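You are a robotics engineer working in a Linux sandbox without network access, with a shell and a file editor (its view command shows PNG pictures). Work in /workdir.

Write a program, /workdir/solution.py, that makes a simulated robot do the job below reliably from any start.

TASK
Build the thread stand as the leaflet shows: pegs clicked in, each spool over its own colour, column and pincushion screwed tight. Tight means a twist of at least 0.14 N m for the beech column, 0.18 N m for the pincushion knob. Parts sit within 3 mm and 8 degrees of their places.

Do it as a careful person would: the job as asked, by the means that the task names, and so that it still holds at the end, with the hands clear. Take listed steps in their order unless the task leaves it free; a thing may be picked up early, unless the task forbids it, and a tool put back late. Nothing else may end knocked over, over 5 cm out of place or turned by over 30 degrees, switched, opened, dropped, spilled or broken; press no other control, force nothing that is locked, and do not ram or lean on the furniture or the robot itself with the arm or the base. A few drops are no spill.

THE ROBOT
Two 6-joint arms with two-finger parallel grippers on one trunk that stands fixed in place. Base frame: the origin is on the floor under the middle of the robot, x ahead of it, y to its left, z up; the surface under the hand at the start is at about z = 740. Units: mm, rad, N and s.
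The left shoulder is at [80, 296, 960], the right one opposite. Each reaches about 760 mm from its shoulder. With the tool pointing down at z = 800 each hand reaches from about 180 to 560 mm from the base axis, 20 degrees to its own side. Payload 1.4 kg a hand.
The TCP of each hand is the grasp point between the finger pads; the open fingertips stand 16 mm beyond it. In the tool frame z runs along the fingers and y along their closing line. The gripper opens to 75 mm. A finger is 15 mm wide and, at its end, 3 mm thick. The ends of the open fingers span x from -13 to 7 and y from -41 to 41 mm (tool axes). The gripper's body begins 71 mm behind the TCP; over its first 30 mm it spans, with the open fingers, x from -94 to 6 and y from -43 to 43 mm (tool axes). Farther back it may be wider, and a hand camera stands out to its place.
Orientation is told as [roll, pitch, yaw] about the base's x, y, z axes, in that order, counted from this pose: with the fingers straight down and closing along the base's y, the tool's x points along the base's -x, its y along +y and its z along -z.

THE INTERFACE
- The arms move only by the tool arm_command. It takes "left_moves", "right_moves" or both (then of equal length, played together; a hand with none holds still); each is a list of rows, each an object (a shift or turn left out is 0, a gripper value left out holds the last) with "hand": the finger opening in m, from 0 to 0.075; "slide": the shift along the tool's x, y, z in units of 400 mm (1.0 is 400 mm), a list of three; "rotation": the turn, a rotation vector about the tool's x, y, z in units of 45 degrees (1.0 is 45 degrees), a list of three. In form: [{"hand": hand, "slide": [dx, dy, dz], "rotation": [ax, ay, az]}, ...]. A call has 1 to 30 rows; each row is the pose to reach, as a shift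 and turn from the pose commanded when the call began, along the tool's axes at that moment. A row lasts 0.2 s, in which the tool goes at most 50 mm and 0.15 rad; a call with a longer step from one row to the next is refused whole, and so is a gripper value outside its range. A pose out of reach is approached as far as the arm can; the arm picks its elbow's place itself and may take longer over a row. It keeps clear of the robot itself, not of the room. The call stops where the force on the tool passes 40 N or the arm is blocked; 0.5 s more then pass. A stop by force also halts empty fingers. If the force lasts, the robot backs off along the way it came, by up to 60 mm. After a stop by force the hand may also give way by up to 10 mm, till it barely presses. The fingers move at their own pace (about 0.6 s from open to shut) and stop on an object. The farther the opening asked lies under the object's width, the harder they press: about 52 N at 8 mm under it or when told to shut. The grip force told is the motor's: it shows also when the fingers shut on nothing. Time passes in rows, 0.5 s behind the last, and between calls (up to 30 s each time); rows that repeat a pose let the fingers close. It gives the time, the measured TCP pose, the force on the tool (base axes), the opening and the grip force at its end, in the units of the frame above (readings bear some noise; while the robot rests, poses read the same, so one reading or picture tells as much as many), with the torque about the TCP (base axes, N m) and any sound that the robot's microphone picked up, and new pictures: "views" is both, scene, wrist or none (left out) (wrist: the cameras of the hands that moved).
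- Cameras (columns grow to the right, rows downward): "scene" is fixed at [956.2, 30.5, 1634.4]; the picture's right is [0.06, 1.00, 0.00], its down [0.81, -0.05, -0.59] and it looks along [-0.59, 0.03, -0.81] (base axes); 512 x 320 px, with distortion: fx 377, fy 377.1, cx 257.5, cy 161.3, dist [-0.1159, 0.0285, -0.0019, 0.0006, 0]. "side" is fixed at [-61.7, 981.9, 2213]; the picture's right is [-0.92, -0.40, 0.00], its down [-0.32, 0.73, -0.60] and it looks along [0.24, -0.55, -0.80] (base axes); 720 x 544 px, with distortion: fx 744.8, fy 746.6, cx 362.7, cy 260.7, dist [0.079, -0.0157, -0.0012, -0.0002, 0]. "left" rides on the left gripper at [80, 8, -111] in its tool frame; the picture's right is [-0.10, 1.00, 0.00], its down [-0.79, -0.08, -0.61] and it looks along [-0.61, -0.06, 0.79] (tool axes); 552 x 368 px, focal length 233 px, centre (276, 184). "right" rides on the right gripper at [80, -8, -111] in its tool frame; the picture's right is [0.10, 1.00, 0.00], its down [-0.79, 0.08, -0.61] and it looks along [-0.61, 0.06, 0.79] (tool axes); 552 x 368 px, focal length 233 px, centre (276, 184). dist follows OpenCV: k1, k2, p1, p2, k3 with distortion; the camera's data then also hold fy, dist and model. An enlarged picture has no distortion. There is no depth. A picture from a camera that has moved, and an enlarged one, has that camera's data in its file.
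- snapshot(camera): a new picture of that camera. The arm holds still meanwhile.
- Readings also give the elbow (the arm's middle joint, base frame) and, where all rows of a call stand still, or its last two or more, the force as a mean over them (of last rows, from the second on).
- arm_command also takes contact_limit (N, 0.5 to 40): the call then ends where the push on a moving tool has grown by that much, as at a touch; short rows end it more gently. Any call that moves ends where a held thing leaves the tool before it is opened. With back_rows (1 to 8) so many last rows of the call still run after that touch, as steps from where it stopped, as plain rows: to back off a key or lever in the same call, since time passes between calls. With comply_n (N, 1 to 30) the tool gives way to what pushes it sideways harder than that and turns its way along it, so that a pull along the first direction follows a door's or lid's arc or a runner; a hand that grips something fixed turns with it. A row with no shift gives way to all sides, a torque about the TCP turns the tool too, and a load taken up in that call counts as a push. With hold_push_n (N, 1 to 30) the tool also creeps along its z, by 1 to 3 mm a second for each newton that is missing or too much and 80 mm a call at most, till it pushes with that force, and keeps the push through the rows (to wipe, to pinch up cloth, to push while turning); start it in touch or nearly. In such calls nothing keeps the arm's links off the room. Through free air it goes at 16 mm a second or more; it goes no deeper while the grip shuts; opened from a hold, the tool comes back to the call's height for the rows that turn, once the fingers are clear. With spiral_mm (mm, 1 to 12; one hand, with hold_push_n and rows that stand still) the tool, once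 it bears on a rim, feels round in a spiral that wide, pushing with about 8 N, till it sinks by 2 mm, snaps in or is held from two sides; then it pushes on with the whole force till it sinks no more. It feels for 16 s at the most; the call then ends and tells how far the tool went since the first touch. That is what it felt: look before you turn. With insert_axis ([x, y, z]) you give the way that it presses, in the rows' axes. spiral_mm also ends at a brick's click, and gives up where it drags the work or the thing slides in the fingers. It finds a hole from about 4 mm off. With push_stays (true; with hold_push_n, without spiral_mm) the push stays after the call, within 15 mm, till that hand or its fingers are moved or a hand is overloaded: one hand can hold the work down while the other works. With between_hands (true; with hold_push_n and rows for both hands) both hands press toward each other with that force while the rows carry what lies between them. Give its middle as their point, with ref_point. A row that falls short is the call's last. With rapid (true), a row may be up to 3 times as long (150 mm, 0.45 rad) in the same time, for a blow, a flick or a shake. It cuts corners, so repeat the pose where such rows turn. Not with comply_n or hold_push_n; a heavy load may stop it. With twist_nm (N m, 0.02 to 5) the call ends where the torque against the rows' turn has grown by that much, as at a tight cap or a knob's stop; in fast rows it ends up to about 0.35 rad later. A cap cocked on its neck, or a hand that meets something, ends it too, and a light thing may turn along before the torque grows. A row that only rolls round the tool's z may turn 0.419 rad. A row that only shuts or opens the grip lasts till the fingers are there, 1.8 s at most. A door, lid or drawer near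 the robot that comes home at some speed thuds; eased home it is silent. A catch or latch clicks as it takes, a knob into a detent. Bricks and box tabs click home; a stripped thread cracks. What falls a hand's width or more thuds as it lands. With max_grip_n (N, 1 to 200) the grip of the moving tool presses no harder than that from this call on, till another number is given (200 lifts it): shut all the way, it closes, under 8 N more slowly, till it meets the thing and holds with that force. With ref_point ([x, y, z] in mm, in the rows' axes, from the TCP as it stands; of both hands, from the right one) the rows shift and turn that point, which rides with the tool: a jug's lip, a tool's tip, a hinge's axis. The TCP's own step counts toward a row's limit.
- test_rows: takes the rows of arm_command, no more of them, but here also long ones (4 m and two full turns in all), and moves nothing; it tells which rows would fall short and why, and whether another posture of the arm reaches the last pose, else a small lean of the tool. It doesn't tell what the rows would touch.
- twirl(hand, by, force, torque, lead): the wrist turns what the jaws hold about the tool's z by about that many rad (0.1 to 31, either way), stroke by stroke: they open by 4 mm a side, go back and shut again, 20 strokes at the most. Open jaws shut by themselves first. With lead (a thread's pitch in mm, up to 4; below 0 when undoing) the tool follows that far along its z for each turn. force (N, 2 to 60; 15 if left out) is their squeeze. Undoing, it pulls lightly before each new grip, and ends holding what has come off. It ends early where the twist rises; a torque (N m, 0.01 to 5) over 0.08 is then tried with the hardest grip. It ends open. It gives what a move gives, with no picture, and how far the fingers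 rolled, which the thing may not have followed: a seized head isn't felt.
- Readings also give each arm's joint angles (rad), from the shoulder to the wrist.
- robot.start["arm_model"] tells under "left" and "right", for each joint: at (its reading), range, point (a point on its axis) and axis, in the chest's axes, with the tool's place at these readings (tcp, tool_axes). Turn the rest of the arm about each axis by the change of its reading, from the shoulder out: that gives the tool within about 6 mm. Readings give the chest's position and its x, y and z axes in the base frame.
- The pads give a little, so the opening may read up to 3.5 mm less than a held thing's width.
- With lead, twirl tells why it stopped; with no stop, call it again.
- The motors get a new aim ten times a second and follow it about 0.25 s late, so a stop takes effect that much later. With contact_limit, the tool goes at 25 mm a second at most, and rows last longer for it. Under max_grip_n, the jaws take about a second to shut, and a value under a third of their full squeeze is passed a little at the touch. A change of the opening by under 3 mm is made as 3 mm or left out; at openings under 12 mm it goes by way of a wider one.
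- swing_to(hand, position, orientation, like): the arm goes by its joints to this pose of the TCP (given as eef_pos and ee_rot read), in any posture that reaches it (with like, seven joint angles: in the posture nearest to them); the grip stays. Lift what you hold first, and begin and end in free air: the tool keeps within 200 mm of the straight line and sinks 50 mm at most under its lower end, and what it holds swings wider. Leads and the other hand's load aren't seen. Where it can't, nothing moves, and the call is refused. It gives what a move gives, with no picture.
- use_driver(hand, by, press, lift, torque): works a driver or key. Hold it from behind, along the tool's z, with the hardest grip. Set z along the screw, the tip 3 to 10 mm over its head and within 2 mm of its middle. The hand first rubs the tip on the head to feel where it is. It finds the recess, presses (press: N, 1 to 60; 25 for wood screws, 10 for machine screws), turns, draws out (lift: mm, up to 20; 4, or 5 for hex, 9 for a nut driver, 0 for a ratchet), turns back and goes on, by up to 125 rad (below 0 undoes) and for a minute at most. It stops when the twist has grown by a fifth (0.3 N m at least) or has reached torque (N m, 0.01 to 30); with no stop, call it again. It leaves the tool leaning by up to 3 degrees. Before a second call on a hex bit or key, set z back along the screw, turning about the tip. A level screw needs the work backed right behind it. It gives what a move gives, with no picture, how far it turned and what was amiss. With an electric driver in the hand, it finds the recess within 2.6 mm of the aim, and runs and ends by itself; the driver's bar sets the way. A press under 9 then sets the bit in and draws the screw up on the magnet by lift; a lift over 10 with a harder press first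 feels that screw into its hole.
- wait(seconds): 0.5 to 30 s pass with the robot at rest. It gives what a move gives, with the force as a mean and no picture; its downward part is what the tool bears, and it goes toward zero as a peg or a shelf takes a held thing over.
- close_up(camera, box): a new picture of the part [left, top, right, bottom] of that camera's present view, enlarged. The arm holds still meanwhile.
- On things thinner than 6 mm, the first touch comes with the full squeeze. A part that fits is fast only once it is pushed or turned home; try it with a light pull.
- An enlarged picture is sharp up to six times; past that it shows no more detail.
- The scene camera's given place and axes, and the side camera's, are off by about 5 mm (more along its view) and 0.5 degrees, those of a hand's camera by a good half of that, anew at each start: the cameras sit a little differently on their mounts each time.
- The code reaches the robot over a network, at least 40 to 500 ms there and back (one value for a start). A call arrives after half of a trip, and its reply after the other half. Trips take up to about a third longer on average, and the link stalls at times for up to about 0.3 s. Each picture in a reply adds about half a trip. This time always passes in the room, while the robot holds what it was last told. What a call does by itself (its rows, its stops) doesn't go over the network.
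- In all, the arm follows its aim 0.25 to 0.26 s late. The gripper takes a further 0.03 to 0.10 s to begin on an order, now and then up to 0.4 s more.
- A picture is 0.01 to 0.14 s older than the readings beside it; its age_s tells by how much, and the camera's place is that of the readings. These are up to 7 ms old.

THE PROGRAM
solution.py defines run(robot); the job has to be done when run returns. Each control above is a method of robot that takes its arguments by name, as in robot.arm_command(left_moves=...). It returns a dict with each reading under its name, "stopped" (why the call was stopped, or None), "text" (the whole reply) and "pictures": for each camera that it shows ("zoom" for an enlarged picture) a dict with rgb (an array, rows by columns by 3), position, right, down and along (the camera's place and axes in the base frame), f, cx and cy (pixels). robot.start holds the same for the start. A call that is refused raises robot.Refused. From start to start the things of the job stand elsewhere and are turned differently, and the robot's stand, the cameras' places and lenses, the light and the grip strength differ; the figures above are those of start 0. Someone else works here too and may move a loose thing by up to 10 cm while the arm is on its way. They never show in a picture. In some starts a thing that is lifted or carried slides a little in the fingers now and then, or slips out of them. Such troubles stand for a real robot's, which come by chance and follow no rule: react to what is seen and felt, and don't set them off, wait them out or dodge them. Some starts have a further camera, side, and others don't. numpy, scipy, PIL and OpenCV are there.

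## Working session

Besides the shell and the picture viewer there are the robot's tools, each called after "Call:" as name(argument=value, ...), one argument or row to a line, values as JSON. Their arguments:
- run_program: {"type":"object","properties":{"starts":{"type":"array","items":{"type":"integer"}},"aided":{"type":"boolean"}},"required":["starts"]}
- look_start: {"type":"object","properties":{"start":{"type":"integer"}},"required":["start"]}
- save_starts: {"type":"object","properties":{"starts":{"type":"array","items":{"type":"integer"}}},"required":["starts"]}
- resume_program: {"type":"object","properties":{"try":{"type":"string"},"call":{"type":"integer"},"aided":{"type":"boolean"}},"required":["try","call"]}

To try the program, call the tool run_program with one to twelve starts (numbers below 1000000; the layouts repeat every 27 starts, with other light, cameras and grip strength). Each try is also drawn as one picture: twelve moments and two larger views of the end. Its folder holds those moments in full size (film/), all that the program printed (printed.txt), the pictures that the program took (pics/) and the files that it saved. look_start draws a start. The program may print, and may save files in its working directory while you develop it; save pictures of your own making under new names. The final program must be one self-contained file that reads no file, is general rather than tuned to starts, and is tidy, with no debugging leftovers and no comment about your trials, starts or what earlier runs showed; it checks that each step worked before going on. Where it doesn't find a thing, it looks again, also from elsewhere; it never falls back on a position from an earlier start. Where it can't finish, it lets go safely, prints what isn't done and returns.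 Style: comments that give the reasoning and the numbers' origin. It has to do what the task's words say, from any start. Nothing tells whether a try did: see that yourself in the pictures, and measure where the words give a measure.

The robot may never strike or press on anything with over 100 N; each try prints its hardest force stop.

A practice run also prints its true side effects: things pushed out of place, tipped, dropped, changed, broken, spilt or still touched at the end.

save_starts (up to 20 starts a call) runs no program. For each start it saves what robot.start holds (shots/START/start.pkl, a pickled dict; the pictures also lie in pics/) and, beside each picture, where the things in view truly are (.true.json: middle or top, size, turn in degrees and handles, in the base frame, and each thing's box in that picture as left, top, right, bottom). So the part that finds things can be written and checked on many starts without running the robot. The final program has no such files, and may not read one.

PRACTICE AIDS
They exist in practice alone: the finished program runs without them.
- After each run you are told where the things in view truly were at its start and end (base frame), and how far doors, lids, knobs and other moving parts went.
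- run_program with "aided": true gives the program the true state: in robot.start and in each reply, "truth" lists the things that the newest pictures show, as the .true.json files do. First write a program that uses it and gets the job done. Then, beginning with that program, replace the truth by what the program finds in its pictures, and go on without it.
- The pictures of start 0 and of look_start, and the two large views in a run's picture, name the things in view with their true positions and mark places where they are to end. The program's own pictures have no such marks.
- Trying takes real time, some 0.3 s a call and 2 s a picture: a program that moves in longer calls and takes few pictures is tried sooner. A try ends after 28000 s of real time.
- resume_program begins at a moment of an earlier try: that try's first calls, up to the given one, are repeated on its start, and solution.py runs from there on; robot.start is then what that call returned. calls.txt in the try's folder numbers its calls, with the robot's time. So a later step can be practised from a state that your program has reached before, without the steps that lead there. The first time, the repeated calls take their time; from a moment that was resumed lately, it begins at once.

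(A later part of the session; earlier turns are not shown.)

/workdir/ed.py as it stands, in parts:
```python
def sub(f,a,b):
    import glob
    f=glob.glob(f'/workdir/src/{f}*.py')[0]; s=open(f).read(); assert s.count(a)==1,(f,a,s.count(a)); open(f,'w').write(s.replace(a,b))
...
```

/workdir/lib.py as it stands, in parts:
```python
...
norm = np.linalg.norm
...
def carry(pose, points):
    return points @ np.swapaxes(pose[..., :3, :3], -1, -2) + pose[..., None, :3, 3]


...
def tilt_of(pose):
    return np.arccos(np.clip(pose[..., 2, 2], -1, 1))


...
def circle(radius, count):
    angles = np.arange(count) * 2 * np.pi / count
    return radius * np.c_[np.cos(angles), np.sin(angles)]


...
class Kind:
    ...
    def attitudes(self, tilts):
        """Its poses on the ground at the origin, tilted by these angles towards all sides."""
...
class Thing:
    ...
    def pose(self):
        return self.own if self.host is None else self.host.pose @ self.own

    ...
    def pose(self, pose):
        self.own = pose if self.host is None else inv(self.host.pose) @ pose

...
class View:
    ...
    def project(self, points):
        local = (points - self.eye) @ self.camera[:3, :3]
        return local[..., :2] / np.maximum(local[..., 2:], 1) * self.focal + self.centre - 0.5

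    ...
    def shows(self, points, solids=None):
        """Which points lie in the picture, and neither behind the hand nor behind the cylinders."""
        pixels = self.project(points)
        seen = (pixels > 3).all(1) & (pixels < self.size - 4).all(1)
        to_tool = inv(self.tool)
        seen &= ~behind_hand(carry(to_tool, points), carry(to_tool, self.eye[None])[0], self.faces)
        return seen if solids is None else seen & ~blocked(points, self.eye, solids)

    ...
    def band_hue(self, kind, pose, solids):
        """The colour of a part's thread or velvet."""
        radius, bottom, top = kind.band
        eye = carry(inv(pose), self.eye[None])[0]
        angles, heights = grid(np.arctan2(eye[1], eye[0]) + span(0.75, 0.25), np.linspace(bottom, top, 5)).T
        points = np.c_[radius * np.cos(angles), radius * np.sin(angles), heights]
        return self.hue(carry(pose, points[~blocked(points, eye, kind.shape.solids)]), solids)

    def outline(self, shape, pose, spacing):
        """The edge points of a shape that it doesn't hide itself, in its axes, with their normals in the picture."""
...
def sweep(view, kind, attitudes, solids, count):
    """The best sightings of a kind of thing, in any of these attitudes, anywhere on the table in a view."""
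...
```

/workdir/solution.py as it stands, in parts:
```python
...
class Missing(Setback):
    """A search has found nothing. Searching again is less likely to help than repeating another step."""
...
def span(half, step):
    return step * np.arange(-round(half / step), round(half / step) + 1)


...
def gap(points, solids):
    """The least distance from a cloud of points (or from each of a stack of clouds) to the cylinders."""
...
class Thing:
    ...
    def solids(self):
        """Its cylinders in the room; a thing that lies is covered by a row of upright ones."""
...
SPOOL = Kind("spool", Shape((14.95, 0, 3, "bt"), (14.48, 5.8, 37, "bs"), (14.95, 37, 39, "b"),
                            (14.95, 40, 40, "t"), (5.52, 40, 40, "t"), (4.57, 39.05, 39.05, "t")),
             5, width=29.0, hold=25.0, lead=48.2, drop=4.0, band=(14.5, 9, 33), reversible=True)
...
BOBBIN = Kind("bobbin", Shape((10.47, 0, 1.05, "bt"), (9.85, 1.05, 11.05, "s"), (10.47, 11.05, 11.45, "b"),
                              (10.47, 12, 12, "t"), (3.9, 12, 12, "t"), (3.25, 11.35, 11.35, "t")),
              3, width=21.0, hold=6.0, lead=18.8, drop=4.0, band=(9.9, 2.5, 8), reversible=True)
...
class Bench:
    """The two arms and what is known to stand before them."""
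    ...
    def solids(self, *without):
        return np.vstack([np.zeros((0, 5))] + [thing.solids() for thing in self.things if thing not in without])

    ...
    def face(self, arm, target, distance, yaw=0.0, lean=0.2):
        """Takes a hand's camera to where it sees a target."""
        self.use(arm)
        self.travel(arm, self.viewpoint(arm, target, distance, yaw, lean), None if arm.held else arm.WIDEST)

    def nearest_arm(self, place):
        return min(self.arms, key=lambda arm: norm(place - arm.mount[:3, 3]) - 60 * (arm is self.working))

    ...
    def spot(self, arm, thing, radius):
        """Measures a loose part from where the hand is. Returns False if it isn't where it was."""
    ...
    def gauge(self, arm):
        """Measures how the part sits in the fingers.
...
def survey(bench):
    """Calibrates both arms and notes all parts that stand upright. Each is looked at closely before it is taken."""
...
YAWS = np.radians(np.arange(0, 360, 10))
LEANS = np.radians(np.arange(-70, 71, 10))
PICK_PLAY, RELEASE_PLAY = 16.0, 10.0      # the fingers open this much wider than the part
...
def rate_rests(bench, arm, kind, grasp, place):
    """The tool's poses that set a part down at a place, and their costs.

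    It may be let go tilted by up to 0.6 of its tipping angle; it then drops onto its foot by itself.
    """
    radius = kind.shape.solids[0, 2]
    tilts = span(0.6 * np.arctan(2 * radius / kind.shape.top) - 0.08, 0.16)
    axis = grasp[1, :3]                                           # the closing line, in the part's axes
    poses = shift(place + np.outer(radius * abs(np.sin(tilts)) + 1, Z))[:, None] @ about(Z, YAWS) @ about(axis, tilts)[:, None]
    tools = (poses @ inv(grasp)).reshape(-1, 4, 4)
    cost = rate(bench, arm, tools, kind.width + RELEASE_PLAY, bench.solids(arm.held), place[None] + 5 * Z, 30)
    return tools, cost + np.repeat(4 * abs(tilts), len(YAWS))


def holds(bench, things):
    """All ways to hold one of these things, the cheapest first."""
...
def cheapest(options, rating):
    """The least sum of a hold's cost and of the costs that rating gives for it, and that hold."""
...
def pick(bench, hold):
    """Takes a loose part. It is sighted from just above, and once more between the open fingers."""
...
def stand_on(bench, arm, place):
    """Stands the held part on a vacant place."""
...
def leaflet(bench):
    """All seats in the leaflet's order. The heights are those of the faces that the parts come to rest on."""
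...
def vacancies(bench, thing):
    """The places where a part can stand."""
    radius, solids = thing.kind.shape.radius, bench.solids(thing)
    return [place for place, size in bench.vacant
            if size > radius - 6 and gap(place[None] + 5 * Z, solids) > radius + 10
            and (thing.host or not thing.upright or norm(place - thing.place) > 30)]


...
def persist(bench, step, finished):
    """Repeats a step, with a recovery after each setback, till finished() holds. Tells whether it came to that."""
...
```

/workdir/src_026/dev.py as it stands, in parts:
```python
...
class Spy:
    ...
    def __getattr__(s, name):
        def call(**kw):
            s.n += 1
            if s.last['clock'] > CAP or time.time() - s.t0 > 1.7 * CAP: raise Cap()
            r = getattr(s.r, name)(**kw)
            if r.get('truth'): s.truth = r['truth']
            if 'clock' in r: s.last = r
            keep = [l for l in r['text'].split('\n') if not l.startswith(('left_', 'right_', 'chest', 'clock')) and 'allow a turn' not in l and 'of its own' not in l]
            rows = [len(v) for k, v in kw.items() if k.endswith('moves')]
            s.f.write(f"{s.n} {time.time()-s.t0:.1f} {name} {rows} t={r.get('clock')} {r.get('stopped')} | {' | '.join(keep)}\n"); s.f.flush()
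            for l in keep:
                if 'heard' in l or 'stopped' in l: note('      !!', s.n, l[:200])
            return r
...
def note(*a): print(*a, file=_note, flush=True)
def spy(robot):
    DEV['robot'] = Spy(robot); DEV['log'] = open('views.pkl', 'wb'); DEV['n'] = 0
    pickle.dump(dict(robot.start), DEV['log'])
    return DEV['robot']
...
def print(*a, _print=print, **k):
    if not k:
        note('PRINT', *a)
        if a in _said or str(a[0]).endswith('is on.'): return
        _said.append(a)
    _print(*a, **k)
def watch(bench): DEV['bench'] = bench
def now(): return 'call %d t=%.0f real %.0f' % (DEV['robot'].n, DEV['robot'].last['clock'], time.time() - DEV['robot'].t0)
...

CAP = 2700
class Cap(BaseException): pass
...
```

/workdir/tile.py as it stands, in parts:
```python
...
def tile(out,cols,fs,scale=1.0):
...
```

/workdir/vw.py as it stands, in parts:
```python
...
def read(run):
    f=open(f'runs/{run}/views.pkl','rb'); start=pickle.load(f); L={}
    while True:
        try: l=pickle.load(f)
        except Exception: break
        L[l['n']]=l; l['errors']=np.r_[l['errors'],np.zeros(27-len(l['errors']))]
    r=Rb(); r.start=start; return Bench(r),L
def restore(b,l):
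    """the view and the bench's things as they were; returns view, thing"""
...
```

```bash
cd /workdir && cat > e.py <<'E'
from ed import *
sub('p7','LEANS = np.radians(np.arange(-70, 71, 10))','LEANS = np.radians(np.arange(-80, 81, 10))')
sub('p7','It may be let go tilted by up to 0.6 of its tipping angle','It may be let go tilted by up to 0.77 of its tipping angle')
sub('p7','span(0.6 * np.arctan','span(0.77 * np.arctan')
E
python3 e.py; cat build.py; cat src/x_side.py | head -30; sed -i 's/1.7 \* CAP/3 * CAP/; s/^CAP = 2700/CAP = 3000/' src/dev.py
cat > src/x_lying.py <<'E'
def run(robot):
    robot = spy(robot); bench = Bench(robot); watch(bench)
    persist(bench, lambda: survey(bench), lambda: bench.surveyed)
    note('surveyed', now(), len(bench.things))
    S = np.mean([t.place for t in bench.things if t.kind is SPOOL], 0)
    P = [np.array([S[0] + x, S[1] + y, 744.]) for x in range(-60, 61, 15) for y in range(-60, 61, 15)]
    P.sort(key=lambda p: -gap(p[None] + 5 * Z, bench.solids()))
    bench.vacant = [(p, 15) for p in P[:3]]
    note(bench.vacant)
    seats = [s for s in leaflet(bench) if s.kind is BOBBIN]
    def odd(): return [t for t in bench.things if t.kind is BOBBIN and (not t.upright or t.host)]
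    for t in odd():
        arm = bench.nearest_arm(t.place)
        for yaw, lean in ((0, 0.0), (0, 0.6), (-1.4, 0.6)):
            try:
                bench.face(arm, t.middle, 200, yaw, lean); bench.spot(arm, t, 20)
            except Setback as s: note(s)
    def step():
        t = odd()[0]
        options = holds(bench, [t]); note([(h.arm.side, h.lean and round(np.degrees(h.lean)), round(h.cost, 1)) for h in options])
        ways = [(*cheapest(options, lambda h: rate_rests(bench, h.arm, t.kind, h.grasp, p)), p) for p in vacancies(bench, t)]
        c, hold, place = min(ways, key=lambda w: w[0])
        if not hold: raise Missing('no way')
        note('way', c, hold.lean, place)
        if not hold.arm.held:
            pick(bench, hold); bench.gauge(hold.arm)
        stand_on(bench, hold.arm, place)
    persist(bench, step, lambda: not odd())
    print('odd left', len(odd()), now())
E
python3 build.py dev x_lying && tail -5 solution.py
```

```text
import sys,glob
src=''.join(open(f).read() for f in sorted(glob.glob('/workdir/src/p[0-9]*.py')))
clean=''.join(l for l in src.splitlines(True) if not l.rstrip().endswith('#dev'))
open('/workdir/lib.py','w').write(clean)
if len(sys.argv)==1: src=clean
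for n in sys.argv[1:]: src+='\n\n'+open(f'/workdir/src/{n}.py').read()
open('/workdir/solution.py','w').write(src)
compile(src,'solution.py','exec')
def setup(robot):
    robot = spy(robot); bench = Bench(robot); watch(bench); arm = bench.arms[0]
    calibrate(bench, arm); T = robot.start['truth']
    off = bench.base.place - [t for t in T if 'base' in t['name']][0]['centre']
    for t in T:
        for name, kind in (('peg', PEG), ('column', COLUMN), ('shelf', SHELF)):
            if name in t['name']: bench.things.append(Thing(kind, shift([*(t['centre'] + off)[:2], kind.foot])))
    bench.leaflet = bench.base.place[0] + 190; bench.floor = TRAY + 60
    seats = [s for s in leaflet(bench) if s.kind is PEG]
    options = [h for h in holds(bench, [t for t in bench.things if t.kind is PEG]) if h.arm is arm]
    _, hold, seat = transfers(bench, seats, options)[0]
    pick(bench, hold); bench.gauge(arm)
    return robot, bench, arm, seat, hold


def run(robot):
    robot, bench, arm, seat, hold = setup(robot); peg = arm.held; other = bench.arms[1]
    bench.travel(arm, shift([400, 120, 980]) @ hand_turn(0, 0)); bench.gauge(arm)
    target = peg.place + 20 * Z
    opts = grid(np.arange(0.6, 1.7, 0.1), np.arange(1.0, 1.4, 0.05))
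    tools = shift(target) @ hand_turn(opts[:, 0], opts[:, 1]) @ shift(-270 * bench.SIGHT - other.lens[:3, 3])
    cost = abs(opts[:, 0] - 1.57) + 3 * abs(opts[:, 1] - 1.27); cost[other.margin(tools) < 0.03] = np.inf
    k = cost.argmin(); print(opts[k], cost[k], tools[k][:3, 3])
    bench.travel(other, tools[k], 75)
    for yaw in (opts[k, 0] - np.pi / 2, 0.8, opts[k, 0]):
        bench.travel(arm, shift([400, 120, 980]) @ hand_turn(yaw, 0)); bench.gauge(arm)
        view = bench.look(other, peg, 4); seen(view, 'side')
        view = View.take(other, peg.place + 25 * Z + 60 * grid(*[(-1, 1)] * 3)); seen(view, 'side')
        if not hold.arm.held:
            pick(bench, hold); bench.gauge(hold.arm)
        stand_on(bench, hold.arm, place)
    persist(bench, step, lambda: not odd())
    print('odd left', len(odd()), now())
```

Call:
run_program(
  starts=[17,10,3,18],
  aided=true,
)

```text
start 17: the program ran to its end; ended at 232 s after 86 calls; force stops 0; side effects: none; picture: runs/027_start17/film.png
truly, at the start (base frame, mm): thread stand base middle [349.0, -93.0, 760.0], turned -135.0 degrees; cotton spool middle [476.0, -370.0, 764.0], turned 89.0 degrees; cotton spool middle [441.0, -264.0, 764.0], turned 19.0 degrees; cotton spool middle [373.0, -439.0, 764.0], turned -5.0 degrees; cotton spool middle [422.0, -431.0, 764.0], turned -58.0 degrees; cotton spool middle [477.0, -472.0, 764.0], turned 157.0 degrees; bobbin shelf middle [571.0, 148.0, 757.0], turned -71.0 degrees; pink bobbin middle [507.0, -225.0, 750.0], turned 166.0 degrees; pink bobbin middle [481.0, -418.0, 750.0], turned -180.0 degrees; pink bobbin middle [574.0, -370.0, 750.0], turned -77.0 degrees; beech column middle [589.0, 278.0, 796.0], turned -91.0 degrees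; spool peg middle [390.0, 288.0, 780.0], turned -91.0 degrees; spool peg middle [387.0, 203.0, 780.0], turned -91.0 degrees; spool peg middle [385.0, 118.0, 780.0], turned -91.0 degrees; spool peg middle [469.0, 246.0, 780.0], turned -91.0 degrees; spool peg middle [466.0, 156.0, 780.0], turned -91.0 degrees
truly, at the end (base frame, mm): thread stand base middle [349.0, -93.0, 760.0], turned -135.0 degrees; cotton spool middle [476.0, -370.0, 764.0], turned 89.0 degrees; cotton spool middle [441.0, -264.0, 764.0], turned 19.0 degrees; cotton spool middle [373.0, -439.0, 764.0], turned -5.0 degrees; cotton spool middle [422.0, -431.0, 764.0], turned -58.0 degrees; cotton spool middle [477.0, -472.0, 764.0], turned 157.0 degrees; bobbin shelf middle [571.0, 148.0, 757.0], turned -71.0 degrees; pink bobbin middle [507.0, -225.0, 750.0], turned 166.0 degrees; pink bobbin middle [481.0, -418.0, 750.0], turned -180.0 degrees; pink bobbin middle [574.0, -370.0, 750.0], turned -77.0 degrees; beech column middle [589.0, 278.0, 796.0], turned -91.0 degrees; spool peg middle [390.0, 288.0, 780.0], turned -91.0 degrees; spool peg middle [387.0, 203.0, 780.0], turned -91.0 degrees; spool peg middle [385.0, 118.0, 780.0], turned -91.0 degrees; spool peg middle [469.0, 246.0, 780.0], turned -91.0 degrees; spool peg middle [466.0, 156.0, 780.0], turned -91.0 degrees
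odd left 0 call 86 t=232 real 522

start 10: the program ran to its end; ended at 227 s after 84 calls; force stops 0; side effects: none; picture: runs/027_start10/film.png
truly, at the start (base frame, mm): thread stand base middle [427.0, -64.0, 760.0], turned -12.0 degrees; cotton spool middle [490.0, -285.0, 764.0], turned -90.0 degrees; cotton spool middle [396.0, -218.0, 764.0], turned -147.0 degrees; cotton spool middle [429.0, -366.0, 764.0], turned -157.0 degrees; cotton spool middle [548.0, -421.0, 764.0], turned 81.0 degrees; cotton spool middle [425.0, -423.0, 764.0], turned -173.0 degrees; bobbin shelf middle [619.0, 169.0, 757.0], turned -67.0 degrees; pink bobbin middle [656.0, -182.0, 750.0], turned -169.0 degrees; pink bobbin middle [546.0, -294.0, 750.0], turned 104.0 degrees; pink bobbin middle [611.0, -366.0, 750.0], turned 79.0 degrees; beech column middle [628.0, 300.0, 796.0], turned -87.0 degrees; spool peg middle [428.0, 295.0, 780.0], turned -87.0 degrees; spool peg middle [432.0, 211.0, 780.0], turned -87.0 degrees; spool peg middle [436.0, 126.0, 780.0], turned -87.0 degrees; spool peg middle [510.0, 259.0, 780.0], turned -87.0 degrees; spool peg middle [514.0, 169.0, 780.0], turned -87.0 degrees
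truly, at the end (base frame, mm): thread stand base middle [427.0, -64.0, 760.0], turned -12.0 degrees; cotton spool middle [490.0, -285.0, 764.0], turned -90.0 degrees; cotton spool middle [396.0, -218.0, 764.0], turned -147.0 degrees; cotton spool middle [429.0, -366.0, 764.0], turned -157.0 degrees; cotton spool middle [548.0, -421.0, 764.0], turned 81.0 degrees; cotton spool middle [425.0, -423.0, 764.0], turned -173.0 degrees; bobbin shelf middle [619.0, 169.0, 757.0], turned -67.0 degrees; pink bobbin middle [656.0, -182.0, 750.0], turned -169.0 degrees; pink bobbin middle [546.0, -294.0, 750.0], turned 104.0 degrees; pink bobbin middle [611.0, -366.0, 750.0], turned 79.0 degrees; beech column middle [628.0, 300.0, 796.0], turned -87.0 degrees; spool peg middle [428.0, 295.0, 780.0], turned -87.0 degrees; spool peg middle [432.0, 211.0, 780.0], turned -87.0 degrees; spool peg middle [436.0, 126.0, 780.0], turned -87.0 degrees; spool peg middle [510.0, 259.0, 780.0], turned -87.0 degrees; spool peg middle [514.0, 169.0, 780.0], turned -87.0 degrees
odd left 0 call 84 t=226 real 536

start 3: the program ran to its end; ended at 213 s after 97 calls; force stops 0; side effects: none; picture: runs/027_start3/film.png
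truly, at the start (base frame, mm): thread stand base middle [498.0, 3.0, 760.0], turned 45.0 degrees; cotton spool middle [466.0, -316.0, 764.0], turned 103.0 degrees; cotton spool middle [531.0, -177.0, 764.0], turned -64.0 degrees; cotton spool middle [547.0, -234.0, 764.0], turned 59.0 degrees; cotton spool middle [499.0, -372.0, 764.0], turned 19.0 degrees; cotton spool middle [395.0, -329.0, 764.0], turned -7.0 degrees; bobbin shelf middle [587.0, 260.0, 757.0], turned -72.0 degrees; pink bobbin middle [658.0, -179.0, 754.0], turned 154.0 degrees; pink bobbin middle [619.0, -327.0, 750.0], turned 73.0 degrees; pink bobbin middle [479.0, -272.0, 750.0], turned -80.0 degrees; beech column middle [607.0, 389.0, 796.0], turned -92.0 degrees; spool peg middle [407.0, 402.0, 780.0], turned -92.0 degrees; spool peg middle [404.0, 317.0, 780.0], turned -92.0 degrees; spool peg middle [401.0, 232.0, 780.0], turned -92.0 degrees; spool peg middle [486.0, 359.0, 780.0], turned -92.0 degrees; spool peg middle [482.0, 269.0, 780.0], turned -92.0 degrees
truly, at the end (base frame, mm): thread stand base middle [498.0, 3.0, 760.0], turned 45.0 degrees; cotton spool middle [466.0, -316.0, 764.0], turned 103.0 degrees; cotton spool middle [531.0, -177.0, 764.0], turned -64.0 degrees; cotton spool middle [547.0, -234.0, 764.0], turned 59.0 degrees; cotton spool middle [499.0, -372.0, 764.0], turned 19.0 degrees; cotton spool middle [395.0, -329.0, 764.0], turned -7.0 degrees; bobbin shelf middle [587.0, 260.0, 757.0], turned -72.0 degrees; pink bobbin middle [430.0, -226.0, 750.0], turned -171.0 degrees; pink bobbin middle [619.0, -327.0, 750.0], turned 73.0 degrees; pink bobbin middle [479.0, -272.0, 750.0], turned -81.0 degrees; beech column middle [607.0, 389.0, 796.0], turned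 -92.0 degrees; spool peg middle [407.0, 402.0, 780.0], turned -92.0 degrees; spool peg middle [404.0, 317.0, 780.0], turned -92.0 degrees; spool peg middle [401.0, 232.0, 780.0], turned -92.0 degrees; spool peg middle [486.0, 359.0, 780.0], turned -92.0 degrees; spool peg middle [482.0, 269.0, 780.0], turned -92.0 degrees
odd left 0 call 97 t=213 real 521

start 18: the program ran to its end; ended at 235 s after 102 calls; force stops 0; side effects: none; picture: runs/027_start18/film.png
truly, at the start (base frame, mm): thread stand base middle [443.0, 106.0, 760.0], turned -31.0 degrees; cotton spool middle [490.0, -135.0, 764.0], turned -90.0 degrees; cotton spool middle [637.0, 81.0, 760.0], turned 48.0 degrees; cotton spool middle [409.0, -158.0, 764.0], turned -135.0 degrees; cotton spool middle [418.0, -214.0, 764.0], turned 11.0 degrees; cotton spool middle [552.0, -277.0, 764.0], turned 3.0 degrees; bobbin shelf middle [609.0, 360.0, 757.0], turned -69.0 degrees; pink bobbin middle [403.0, -57.0, 754.0], turned -156.0 degrees; pink bobbin middle [453.0, -278.0, 750.0], turned 156.0 degrees; pink bobbin middle [614.0, -191.0, 750.0], turned -5.0 degrees; beech column middle [622.0, 490.0, 796.0], turned -89.0 degrees; spool peg middle [422.0, 491.0, 780.0], turned -89.0 degrees; spool peg middle [423.0, 406.0, 780.0], turned -89.0 degrees; spool peg middle [425.0, 321.0, 780.0], turned -89.0 degrees; spool peg middle [502.0, 453.0, 780.0], turned -89.0 degrees; spool peg middle [504.0, 363.0, 780.0], turned -89.0 degrees
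truly, at the end (base frame, mm): thread stand base middle [443.0, 106.0, 760.0], turned -31.0 degrees; cotton spool middle [490.0, -135.0, 764.0], turned -90.0 degrees; cotton spool middle [637.0, 81.0, 760.0], turned 48.0 degrees; cotton spool middle [409.0, -158.0, 764.0], turned -135.0 degrees; cotton spool middle [418.0, -214.0, 764.0], turned 11.0 degrees; cotton spool middle [552.0, -277.0, 764.0], turned 3.0 degrees; bobbin shelf middle [609.0, 360.0, 757.0], turned -69.0 degrees; pink bobbin middle [533.0, -198.0, 750.0], turned 147.0 degrees; pink bobbin middle [453.0, -278.0, 750.0], turned 156.0 degrees; pink bobbin middle [614.0, -191.0, 750.0], turned -5.0 degrees; beech column middle [622.0, 490.0, 796.0], turned -89.0 degrees; spool peg middle [422.0, 491.0, 780.0], turned -89.0 degrees; spool peg middle [423.0, 406.0, 780.0], turned -89.0 degrees; spool peg middle [425.0, 321.0, 780.0], turned -89.0 degrees; spool peg middle [502.0, 453.0, 780.0], turned -89.0 degrees; spool peg middle [504.0, 363.0, 780.0], turned -89.0 degrees
odd left 0 call 102 t=234 real 528
```

```bash
cd /workdir && for s in 17 10 3 18; do echo == $s; grep -v "found\|fingers\|base base\|orient" runs/027_start$s/notes.txt | cut -c1-200; done; cat vw.py
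```

```text
== 17
     #1 find base sup 0.77 cov 0.43 [ -74.8 -107.    -1. ] [-2.6  0.3 -6.5] T(349 -93 760 y-135 t0)
     #2 find base sup 0.75 cov 0.55 [ -83.1 -106.4   -4.1] [-3.   0.1 -6.7] T(349 -93 760 y-135 t0)
     #3 find base sup 0.12 cov 1.00 [ 85.  -58.   26.4] [ 3.   2.4 17.9] T(349 -93 760 y-135 t0)
     #4 find base sup 0.77 cov 0.88 [-86.3  92.7 -14. ] [-3.3  1.7 -7.1] T(349 -93 760 y-135 t0)
      new slots base True
     #18 find base sup 0.71 cov 1.00 [ -1.1 -21.4   3.7] [-1.8 -0.1 -0.3] T(349 -93 760 y-135 t0)
     #32 confirm bobbin sup 0.37 cov 1.00 [-3.8 -2.  -0.2] [16.6 -0.1 -1.5] T(507 -225 750 y166 t90)
     #33 confirm bobbin sup 0.34 cov 1.00 [-11.5  -0.2  -3. ] [48.1  0.3 -0.7] T(507 -225 750 y166 t90)
     #34 confirm bobbin sup 0.36 cov 1.00 [13.  -2.9 -0.8] [14.4 -0.3  0. ] T(507 -225 750 y166 t90)
     #35 confirm bobbin sup 0.34 cov 1.00 [17.  -1.  -2.2] [46.3 -0.5  1. ] T(507 -225 750 y166 t90)
surveyed call 86 t=232 real 522 16
[(array([ 435. , -339.2,  744. ]), 15), (array([ 420. , -384.2,  744. ]), 15), (array([ 420. , -369.2,  744. ]), 15)]
PRINT odd left 0 call 86 t=232 real 522
== 10
     #1 find base sup 0.73 cov 0.92 [ -4.4 -65.7   2. ] [ -0.2   0.3 -29.5] T(427 -64 760 y-12 t0)
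      new slots base True
     #15 find base sup 0.71 cov 1.00 [ 6.1 14.6 -6.3] [2.4 0.9 1.4] T(427 -64 760 y-12 t0)
     #29 confirm yellow spool sup 0.52 cov 1.00 [-0.7  0.8  1.2] [ 0.3 -0.4 -0. ] T(396 -218 764 y-147 t0)
      new slots yellow spool True
     #30 spot yellow spool sup 0.59 cov 1.00 [-0.8  0.2  0.9] [-0.1 -0.3  0.5] T(396 -218 764 y-147 t0)
hunted yellow spool [ 405.5 -225.3  744.1] 0.0 T(396 -218 764 y-147 t0)
     #31 confirm green spool sup 0.58 cov 1.00 [-1.1 -0.4  1.9] [-0.5 -0.6  0. ] T(429 -366 764 y-157 t0)
      new slots green spool True
     #32 spot green spool sup 0.59 cov 1.00 [0.1 0.2 1. ] [-0.4 -0.3  0. ] T(429 -366 764 y-157 t0)
hunted green spool [ 437.  -375.   744.1] 0.0 T(429 -366 764 y-157 t0)
     #33 confirm white spool sup 0.58 cov 1.00 [-0.2 -0.2  1.3] [-0.2  0.1 -0. ] T(425 -423 764 y-173 t0)
      new slots white spool True
     #34 spot white spool sup 0.56 cov 1.00 [-0.6 -0.3  0.1] [-0.4  0.  -1.3] T(425 -423 764 y-173 t0)
hunted white spool [ 431.6 -431.8  743.8] 0.0 T(425 -423 764 y-173 t0)
surveyed call 84 t=226 real 536 16
[(array([ 526.7, -367.4,  744. ]), 15), (array([ 406.7, -307.4,  744. ]), 15), (array([ 511.7, -367.4,  744. ]), 15)]
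PRINT odd left 0 call 84 t=226 real 536
== 3
     #1 find base sup 0.69 cov 1.00 [65.  -2.3 -1.4] [ 0.9  1.4 25.6] T(498 3 760 y45 t0)
      new slots base True
     #15 find base sup 0.78 cov 1.00 [-6.8 -4.5  2.7] [-1.1 -0.7  0.6] T(498 3 760 y45 t0)
     #29 confirm bobbin sup 0.64 cov 1.00 [-2.1  0.   2.2] [ 14.2   5.5 -18.2] T(658 -179 754 y154 t31)
     #30 spot bobbin sup 0.62 cov 1.00 [-1.4  0.3  0.2] [0.2 4.2 0.1] T(658 -179 754 y154 t31)
hunted bobbin [ 664.1 -183.   752.2] 31.602011466791005 T(658 -179 754 y154 t31)
surveyed call 76 t=175 real 460 17
[(array([ 431.7, -231.7,  744. ]), 15), (array([ 551.7, -306.7,  744. ]), 15), (array([ 536.7, -321.7,  744. ]), 15)]
     #31 spot bobbin sup 0.55 cov 1.00 [ 0.3  0.7 -0.9] [ 1.2 -1.   0.7] T(658 -179 754 y154 t31)
     #32 spot bobbin sup 0.55 cov 1.00 [-0.9  0.   0.2] [-0.9  0.8 -0.5] T(658 -179 754 y154 t31)
     #33 spot bobbin sup 0.54 cov 1.00 [ 2.2 -0.3 -0.8] [-0.9 -3.2 -0.7] T(658 -179 754 y154 t31)
[('right', np.float64(0.0), np.float64(1.4)), ('right', 10, np.float64(1.6)), ('right', 20, np.float64(2.8))]
way 1.3535847811871526 0.0 [ 431.7 -231.7  744. ]
     #34 spot bobbin sup 0.53 cov 1.00 [0.4 0.2 1.5] [ 0.6 -1.1  0.5] T(658 -179 754 y154 t31)
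   down [0.9 0.7 2.7] [-0.  -0.3  0. ]
     #35 spot bobbin sup 0.65 cov 1.00 [-2.5 -1.   0.3] [-0.   4.4 -0.1] T(658 -179 754 y154 t31)
   aimed [0.8 0.8 0.3] [-0.3 -4.2  0.2]
   shut bobbin 19.8
     #36 held bobbin sup 0.59 cov 0.71 [0.1 0.  0.7] [ 0.  -0.4  0. ] T(655 -178 772 y154 t32)
     #37 spot bobbin sup 0.53 cov 1.00 [0.5 0.4 0.1] [-0.1 -0.4 -0.1] T(430 -226 750 y-171 t0)
      new slots bobbin True
PRINT odd left 0 call 97 t=213 real 521
== 18
     #1 find base sup 0.72 cov 1.00 [ 8.2 97.2 -6.5] [-0.3  2.2 24.3] T(443 106 760 y-31 t0)
      new slots base True
     #15 find base sup 0.78 cov 1.00 [ -8.7 -12.8   2.3] [-1.  -0.6 -0.5] T(443 106 760 y-31 t0)
     #29 confirm bobbin sup 0.61 cov 1.00 [-0.7 -2.5  1.9] [-2.7  4.2  2.4] T(403 -57 754 y-156 t30)
     #30 spot bobbin sup 0.71 cov 1.00 [-2.2  2.8 -0.7] [ 3.6 -1.  -0.5] T(403 -57 754 y-156 t30)
     #31 confirm bobbin sup 0.74 cov 1.00 [-2.6  4.4 -0.4] [10.9  0.6  0.5] T(403 -57 754 y-156 t30)
     #32 spot bobbin sup 0.70 cov 1.00 [ 2.2 -6.  -0.2] [-11.6  -0.7  -0.4] T(403 -57 754 y-156 t30)
hunted bobbin [401.3 -57.7 749.8] 29.728311627694506 T(403 -57 754 y-156 t30)
surveyed call 80 t=185 real 463 17
[(array([561.8, -83.1, 744. ]), 15), (array([561.8, -98.1, 744. ]), 15), (array([ 531.8, -203.1,  744. ]), 15)]
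     #33 spot bobbin sup 0.56 cov 1.00 [ 0.6  1.2 -0.9] [-2.3 -1.  -0.5] T(403 -57 754 y-156 t30)
     #34 spot bobbin sup 0.67 cov 1.00 [-0.6  0.5  0.8] [3.  1.  0.6] T(403 -57 754 y-156 t30)
     #35 spot bobbin sup 0.63 cov 1.00 [-0.5 -1.8  0.1] [-0.8  0.1  0.1] T(403 -57 754 y-156 t30)
[('right', np.float64(0.0), np.float64(0.0)), ('right', -10, np.float64(0.2)), ('right', 10, np.float64(0.2)), ('right', -20, np.float64(0.5)), ('right', 20, np.float64(0.8)), ('right', -30, np.float6
way 0.21792541799695045 0.17453292519943295 [ 531.8 -203.1  744. ]
     #36 spot bobbin sup 0.60 cov 1.00 [0.4 1.7 0.1] [ 2.2 -0.1 -0. ] T(403 -57 754 y-156 t30)
   down [ 0.1 -0.8  0.2] [-0.3  0.4 -0.2]
     #37 spot bobbin sup 0.74 cov 1.00 [ 0.1 -1.1 -0.1] [-1.3  0.1  0.1] T(403 -57 754 y-156 t30)
   aimed [-0.  -0.   0.1] [ 1.   0.4 -0.4]
   shut bobbin 19.8
     #38 held bobbin sup 0.78 cov 0.70 [-0.1  0.  -0.5] [ 0.  -0.5  0. ] T(402 -57 782 y-156 t30)
     #39 spot bobbin sup 0.61 cov 1.00 [ 1.1 -0.5  2. ] [-0.4 -0.7  0. ] T(533 -198 750 y147 t0)
      new slots bobbin True
PRINT odd left 0 call 102 t=234 real 528
"""vw.py RUN n n ... : draws logged views with the fitted model (green) and the expected one (red)"""
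import sys,pickle
from off import *
KINDS={k.name:k for k in (BASE,*PARTS)}
def read(run):
    f=open(f'runs/{run}/views.pkl','rb'); start=pickle.load(f); L={}
    while True:
        try: l=pickle.load(f)
        except Exception: break
        L[l['n']]=l; l['errors']=np.r_[l['errors'],np.zeros(27-len(l['errors']))]
    r=Rb(); r.start=start; return Bench(r),L
def restore(b,l):
    """the view and the bench's things as they were; returns view, thing"""
    a=b.arms[l['side']=='right']; a.q,a.opening,a.cast=l['q'],l['opening'],l['cast']; b.calibration.state[a.slots]=l['errors']
    b.things=[]; it=None
    for name,colour,pose,mounted,this in l['things']:
        t=Thing(KINDS[name],pose,colour)
        if name=='base': b.base=t
        if mounted: t.attach(b.base)
        b.things.append(t)
        if this: it=t
    return View(a,cv2.imdecode(l['jpg'],1),l['focal'],l['centre']),it
def picture(b,l,marks=True):
    v,t=restore(b,l); im=v.rgb[...,::-1].copy()
    if l['kind'] and marks:
        sh=Shape.of(b.stand,b.base.pose) if l['kind']=='base' else KINDS[l['kind']].shape
        if l['kind']!='base': draw(v,sh,l['before'],im,(0,0,255))
        draw(v,sh,l['pose'],im)
    cv2.putText(im,'%d %s %s %s'%(l['n'],l['tag'],l['kind'],l['support'] and round(l['support'],2)),(4,16),0,.55,(0,255,255),1)
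    return im
if __name__=='__main__':
    ims=[]; marks='-r' not in sys.argv
    for a in sys.argv[1:]:
        if 'start' in a: b,L=read(a)
        elif a[0]!='-': ims.append(picture(b,L[int(a)],marks))
    tile('v/m.png',min(3,len(ims)) if len(ims)!=4 else 2,ims); print(ims[0].shape)
```

```bash
cd /workdir && cat > l2.py <<'E'
from vw import *
ims=[]
for run,P in (('027_start17',(507,-225,750)),('027_start10',(656,-182,750))):
    b,L=read(run); last=max(L)
    T=[t for t in L[last]['truth'] if 'base' in t['name']][0]['centre']
    restore(b,L[last]); off=(b.base.place-T)*(1,1,0); E={l['side']:l['errors'] for l in L.values()}
    for n,l in L.items():
        if l['tag'] in('survey','confirm') and l['side']=='right':
            l['errors']=E['right']; v,_=restore(b,l); p=np.array(P)+off
            if v.shows(p[None])[0]:
                px=v.project(p[None])[0]; s=v.focal/norm(p-v.eye)
                im=cv2.getRectSubPix(v.rgb[...,::-1].copy(),(int(70*s),int(70*s)),tuple(map(float,px)))
                im=cv2.resize(im,(280,280),interpolation=cv2.INTER_CUBIC); cv2.putText(im,'%s %d %.1f'%(run[-2:],n,s),(4,16),0,.55,(0,255,255),1); ims.append(im)
tile('v/m.png',5,ims)
E
python3 l2.py
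```

```text
(no output)
```

View /workdir/v/m.png

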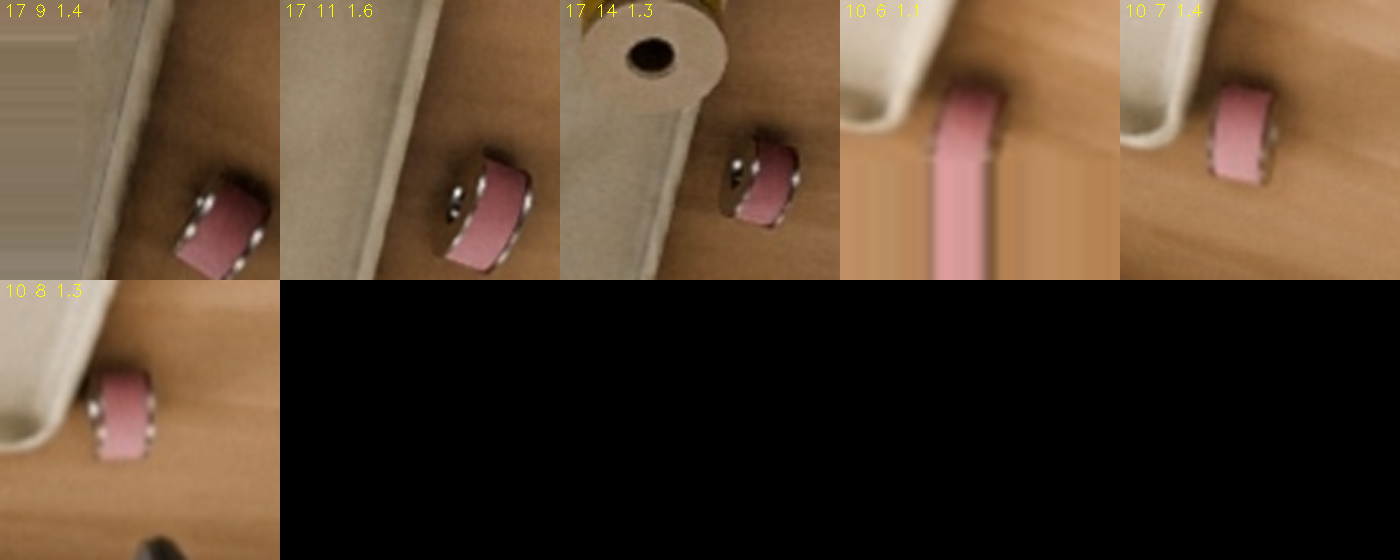

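```bash
cd /workdir && cat > l3.py <<'E'
from vw import *
import time
np.set_printoptions(precision=1,suppress=True)
ims=[]
for run,P in (('027_start17',(507,-225,750)),('027_start10',(656,-182,750))):
    b,L=read(run); last=max(L)
    T=[t for t in L[last]['truth'] if 'base' in t['name']][0]['centre']
    restore(b,L[last]); off=(b.base.place-T)*(1,1,0); E={l['side']:l['errors'] for l in L.values()}; things=L[last]['things']
    for n,l in L.items():
        if l['tag'] in('survey',) and l['side']=='right':
            l['errors']=E['right']; l['things']=things; v,_=restore(b,l); p=np.array(P)+off
            t0=time.time()
            S=sweep(v,BOBBIN,BOBBIN.attitudes([np.pi/2,0.6]),b.solids(),5)
            print(run[-2:],n,v.shows(p[None])[0],'%.1fs'%(time.time()-t0),[('%.2f'%s.support,'%.2f'%s.coverage,int(norm(s.pose[:3,3]-p)),int(np.degrees(tilt_of(s.pose))),None if (h:=v.band_hue(BOBBIN,s.pose,None)) is None else '%.2f'%h.sum()) for s in S])
            for s in S:
                if norm(s.pose[:3,3]-p)<40:
                    im=v.rgb[...,::-1].copy(); px=v.project(s.pose[None,:3,3])[0]; k=v.focal/norm(p-v.eye)
                    im=cv2.resize(cv2.getRectSubPix(im,(60,60),tuple(map(float,px))),(360,360),interpolation=cv2.INTER_CUBIC)
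                    pts,_=v.outline(BOBBIN.shape,s.pose,1.0)
                    for u in (v.project(carry(s.pose,pts))-px)*6+179.5: cv2.circle(im,tuple(int(x) for x in u),1,(0,255,0),-1)
                    ims.append(im)
if ims: tile('v/m.png',4,ims)
E
python3 l3.py
```

```text
17 9 True 11.2s [('0.45', '0.70', 39, 97, '-0.05'), ('0.44', '0.70', 12, 96, '-0.08'), ('0.41', '0.81', 14, 95, '-0.08'), ('0.56', '0.54', 47, 95, None), ('0.46', '0.63', 16, 98, '-0.06')]
17 10 False 9.6s [('0.48', '1.00', 230, 42, '-0.02'), ('0.23', '1.00', 224, 30, '-0.11'), ('0.52', '0.68', 234, 40, '-0.02'), ('0.29', '1.00', 227, 30, '-0.11'), ('0.23', '1.00', 235, 29, '-0.11')]
17 11 True 11.8s [('0.43', '1.00', 154, 35, None), ('0.44', '0.74', 177, 13, '0.28'), ('0.22', '1.00', 53, 30, None), ('0.40', '1.00', 191, 40, '-0.08'), ('0.43', '1.00', 191, 39, '-0.08')]
17 12 False 7.9s [('0.31', '1.00', 153, 34, None), ('0.15', '1.00', 153, 42, '-0.09'), ('0.18', '0.86', 238, 26, '-0.07'), ('0.25', '1.00', 279, 93, '-0.10'), ('0.28', '0.92', 154, 34, None)]
17 13 False 8.4s [('0.49', '0.24', 148, 26, '0.51'), ('0.39', '1.00', 152, 37, '-0.01'), ('0.38', '1.00', 200, 91, '-0.06'), ('0.40', '0.93', 144, 39, '0.13'), ('0.41', '1.00', 197, 89, '-0.07')]
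17 14 True 8.5s [('0.30', '0.89', 142, 31, None), ('0.41', '0.82', 178, 20, '0.25'), ('0.23', '0.85', 148, 27, '0.10'), ('0.43', '0.39', 114, 36, '-0.09'), ('0.34', '1.00', 216, 42, '-0.06')]
17 15 False 6.7s [('0.54', '0.92', 453, 94, '-0.06'), ('0.48', '1.00', 409, 86, '-0.15'), ('0.41', '1.00', 404, 88, '-0.17'), ('0.53', '1.00', 438, 94, '-0.04'), ('0.51', '0.85', 460, 93, '-0.06')]
17 16 False 8.5s [('0.26', '0.73', 150, 91, '0.52'), ('0.26', '0.87', 149, 35, None), ('0.00', '0.00', 163, 89, None), ('0.39', '1.00', 303, 94, '-0.03'), ('0.35', '1.00', 337, 88, '-0.17')]
17 17 False 10.6s [('0.00', '0.00', 458, 89, None), ('0.00', '0.00', 454, 89, None), ('0.00', '0.00', 452, 89, None), ('0.00', '0.00', 449, 89, None), ('0.41', '1.00', 393, 90, '-0.16')]
10 6 True 6.9s [('0.37', '1.00', 29, 86, '-0.04'), ('0.30', '0.90', 242, 91, '-0.05'), ('0.27', '1.00', 210, 90, '-0.02'), ('0.30', '0.91', 236, 90, '-0.05'), ('0.25', '1.00', 218, 90, '-0.03')]
10 7 True 7.1s [('0.45', '1.00', 80, 42, '-0.01'), ('0.41', '1.00', 63, 43, '-0.11'), ('0.40', '1.00', 54, 43, '-0.10'), ('0.43', '1.00', 71, 42, '-0.09'), ('0.35', '1.00', 293, 40, '-0.04')]
10 8 True 9.1s [('0.04', '0.33', 223, 90, '0.00'), ('0.50', '0.96', 145, 39, '-0.08'), ('0.00', '0.00', 226, 33, None), ('0.50', '1.00', 152, 39, '-0.06'), ('0.00', '0.00', 230, 89, None)]
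10 9 False 7.0s [('0.48', '0.61', 156, 39, '-0.05'), ('0.00', '0.00', 454, 89, None), ('0.00', '0.00', 449, 89, None), ('0.29', '1.00', 295, 95, '-0.01'), ('0.28', '1.00', 294, 95, '-0.03')]
10 10 False 6.4s [('0.32', '1.00', 327, 100, '-0.03'), ('0.36', '0.95', 312, 99, '-0.02'), ('0.17', '0.97', 264, 34, '-0.09'), ('0.35', '1.00', 319, 101, '-0.01'), ('0.33', '1.00', 315, 100, '-0.01')]
10 11 False 10.5s [('0.00', '0.00', 249, 89, '-0.02'), ('0.22', '1.00', 268, 33, '-0.06'), ('0.26', '1.00', 195, 87, '-0.04'), ('0.00', '0.00', 255, 90, '-0.07'), ('0.21', '1.00', 202, 86, '-0.04')]
10 12 False 9.8s [('0.67', '0.31', 574, 91, None), ('0.49', '0.62', 208, 94, '-0.01'), ('0.39', '0.93', 231, 95, '-0.03'), ('0.43', '0.83', 217, 94, '-0.02'), ('0.42', '1.00', 241, 95, '-0.04')]
10 13 False 10.3s [('0.00', '0.00', 289, 89, None), ('0.29', '0.90', 479, 90, '-0.25'), ('0.30', '0.29', 293, 91, '-0.07'), ('0.38', '1.00', 477, 90, '-0.20'), ('0.22', '0.88', 330, 35, '-0.02')]
10 14 False 7.0s [('0.00', '0.00', 351, 89, None), ('0.00', '0.00', 357, 89, None), ('0.00', '0.00', 363, 89, None), ('0.48', '1.00', 536, 90, '-0.20'), ('0.43', '0.83', 383, 96, '-0.04')]
```

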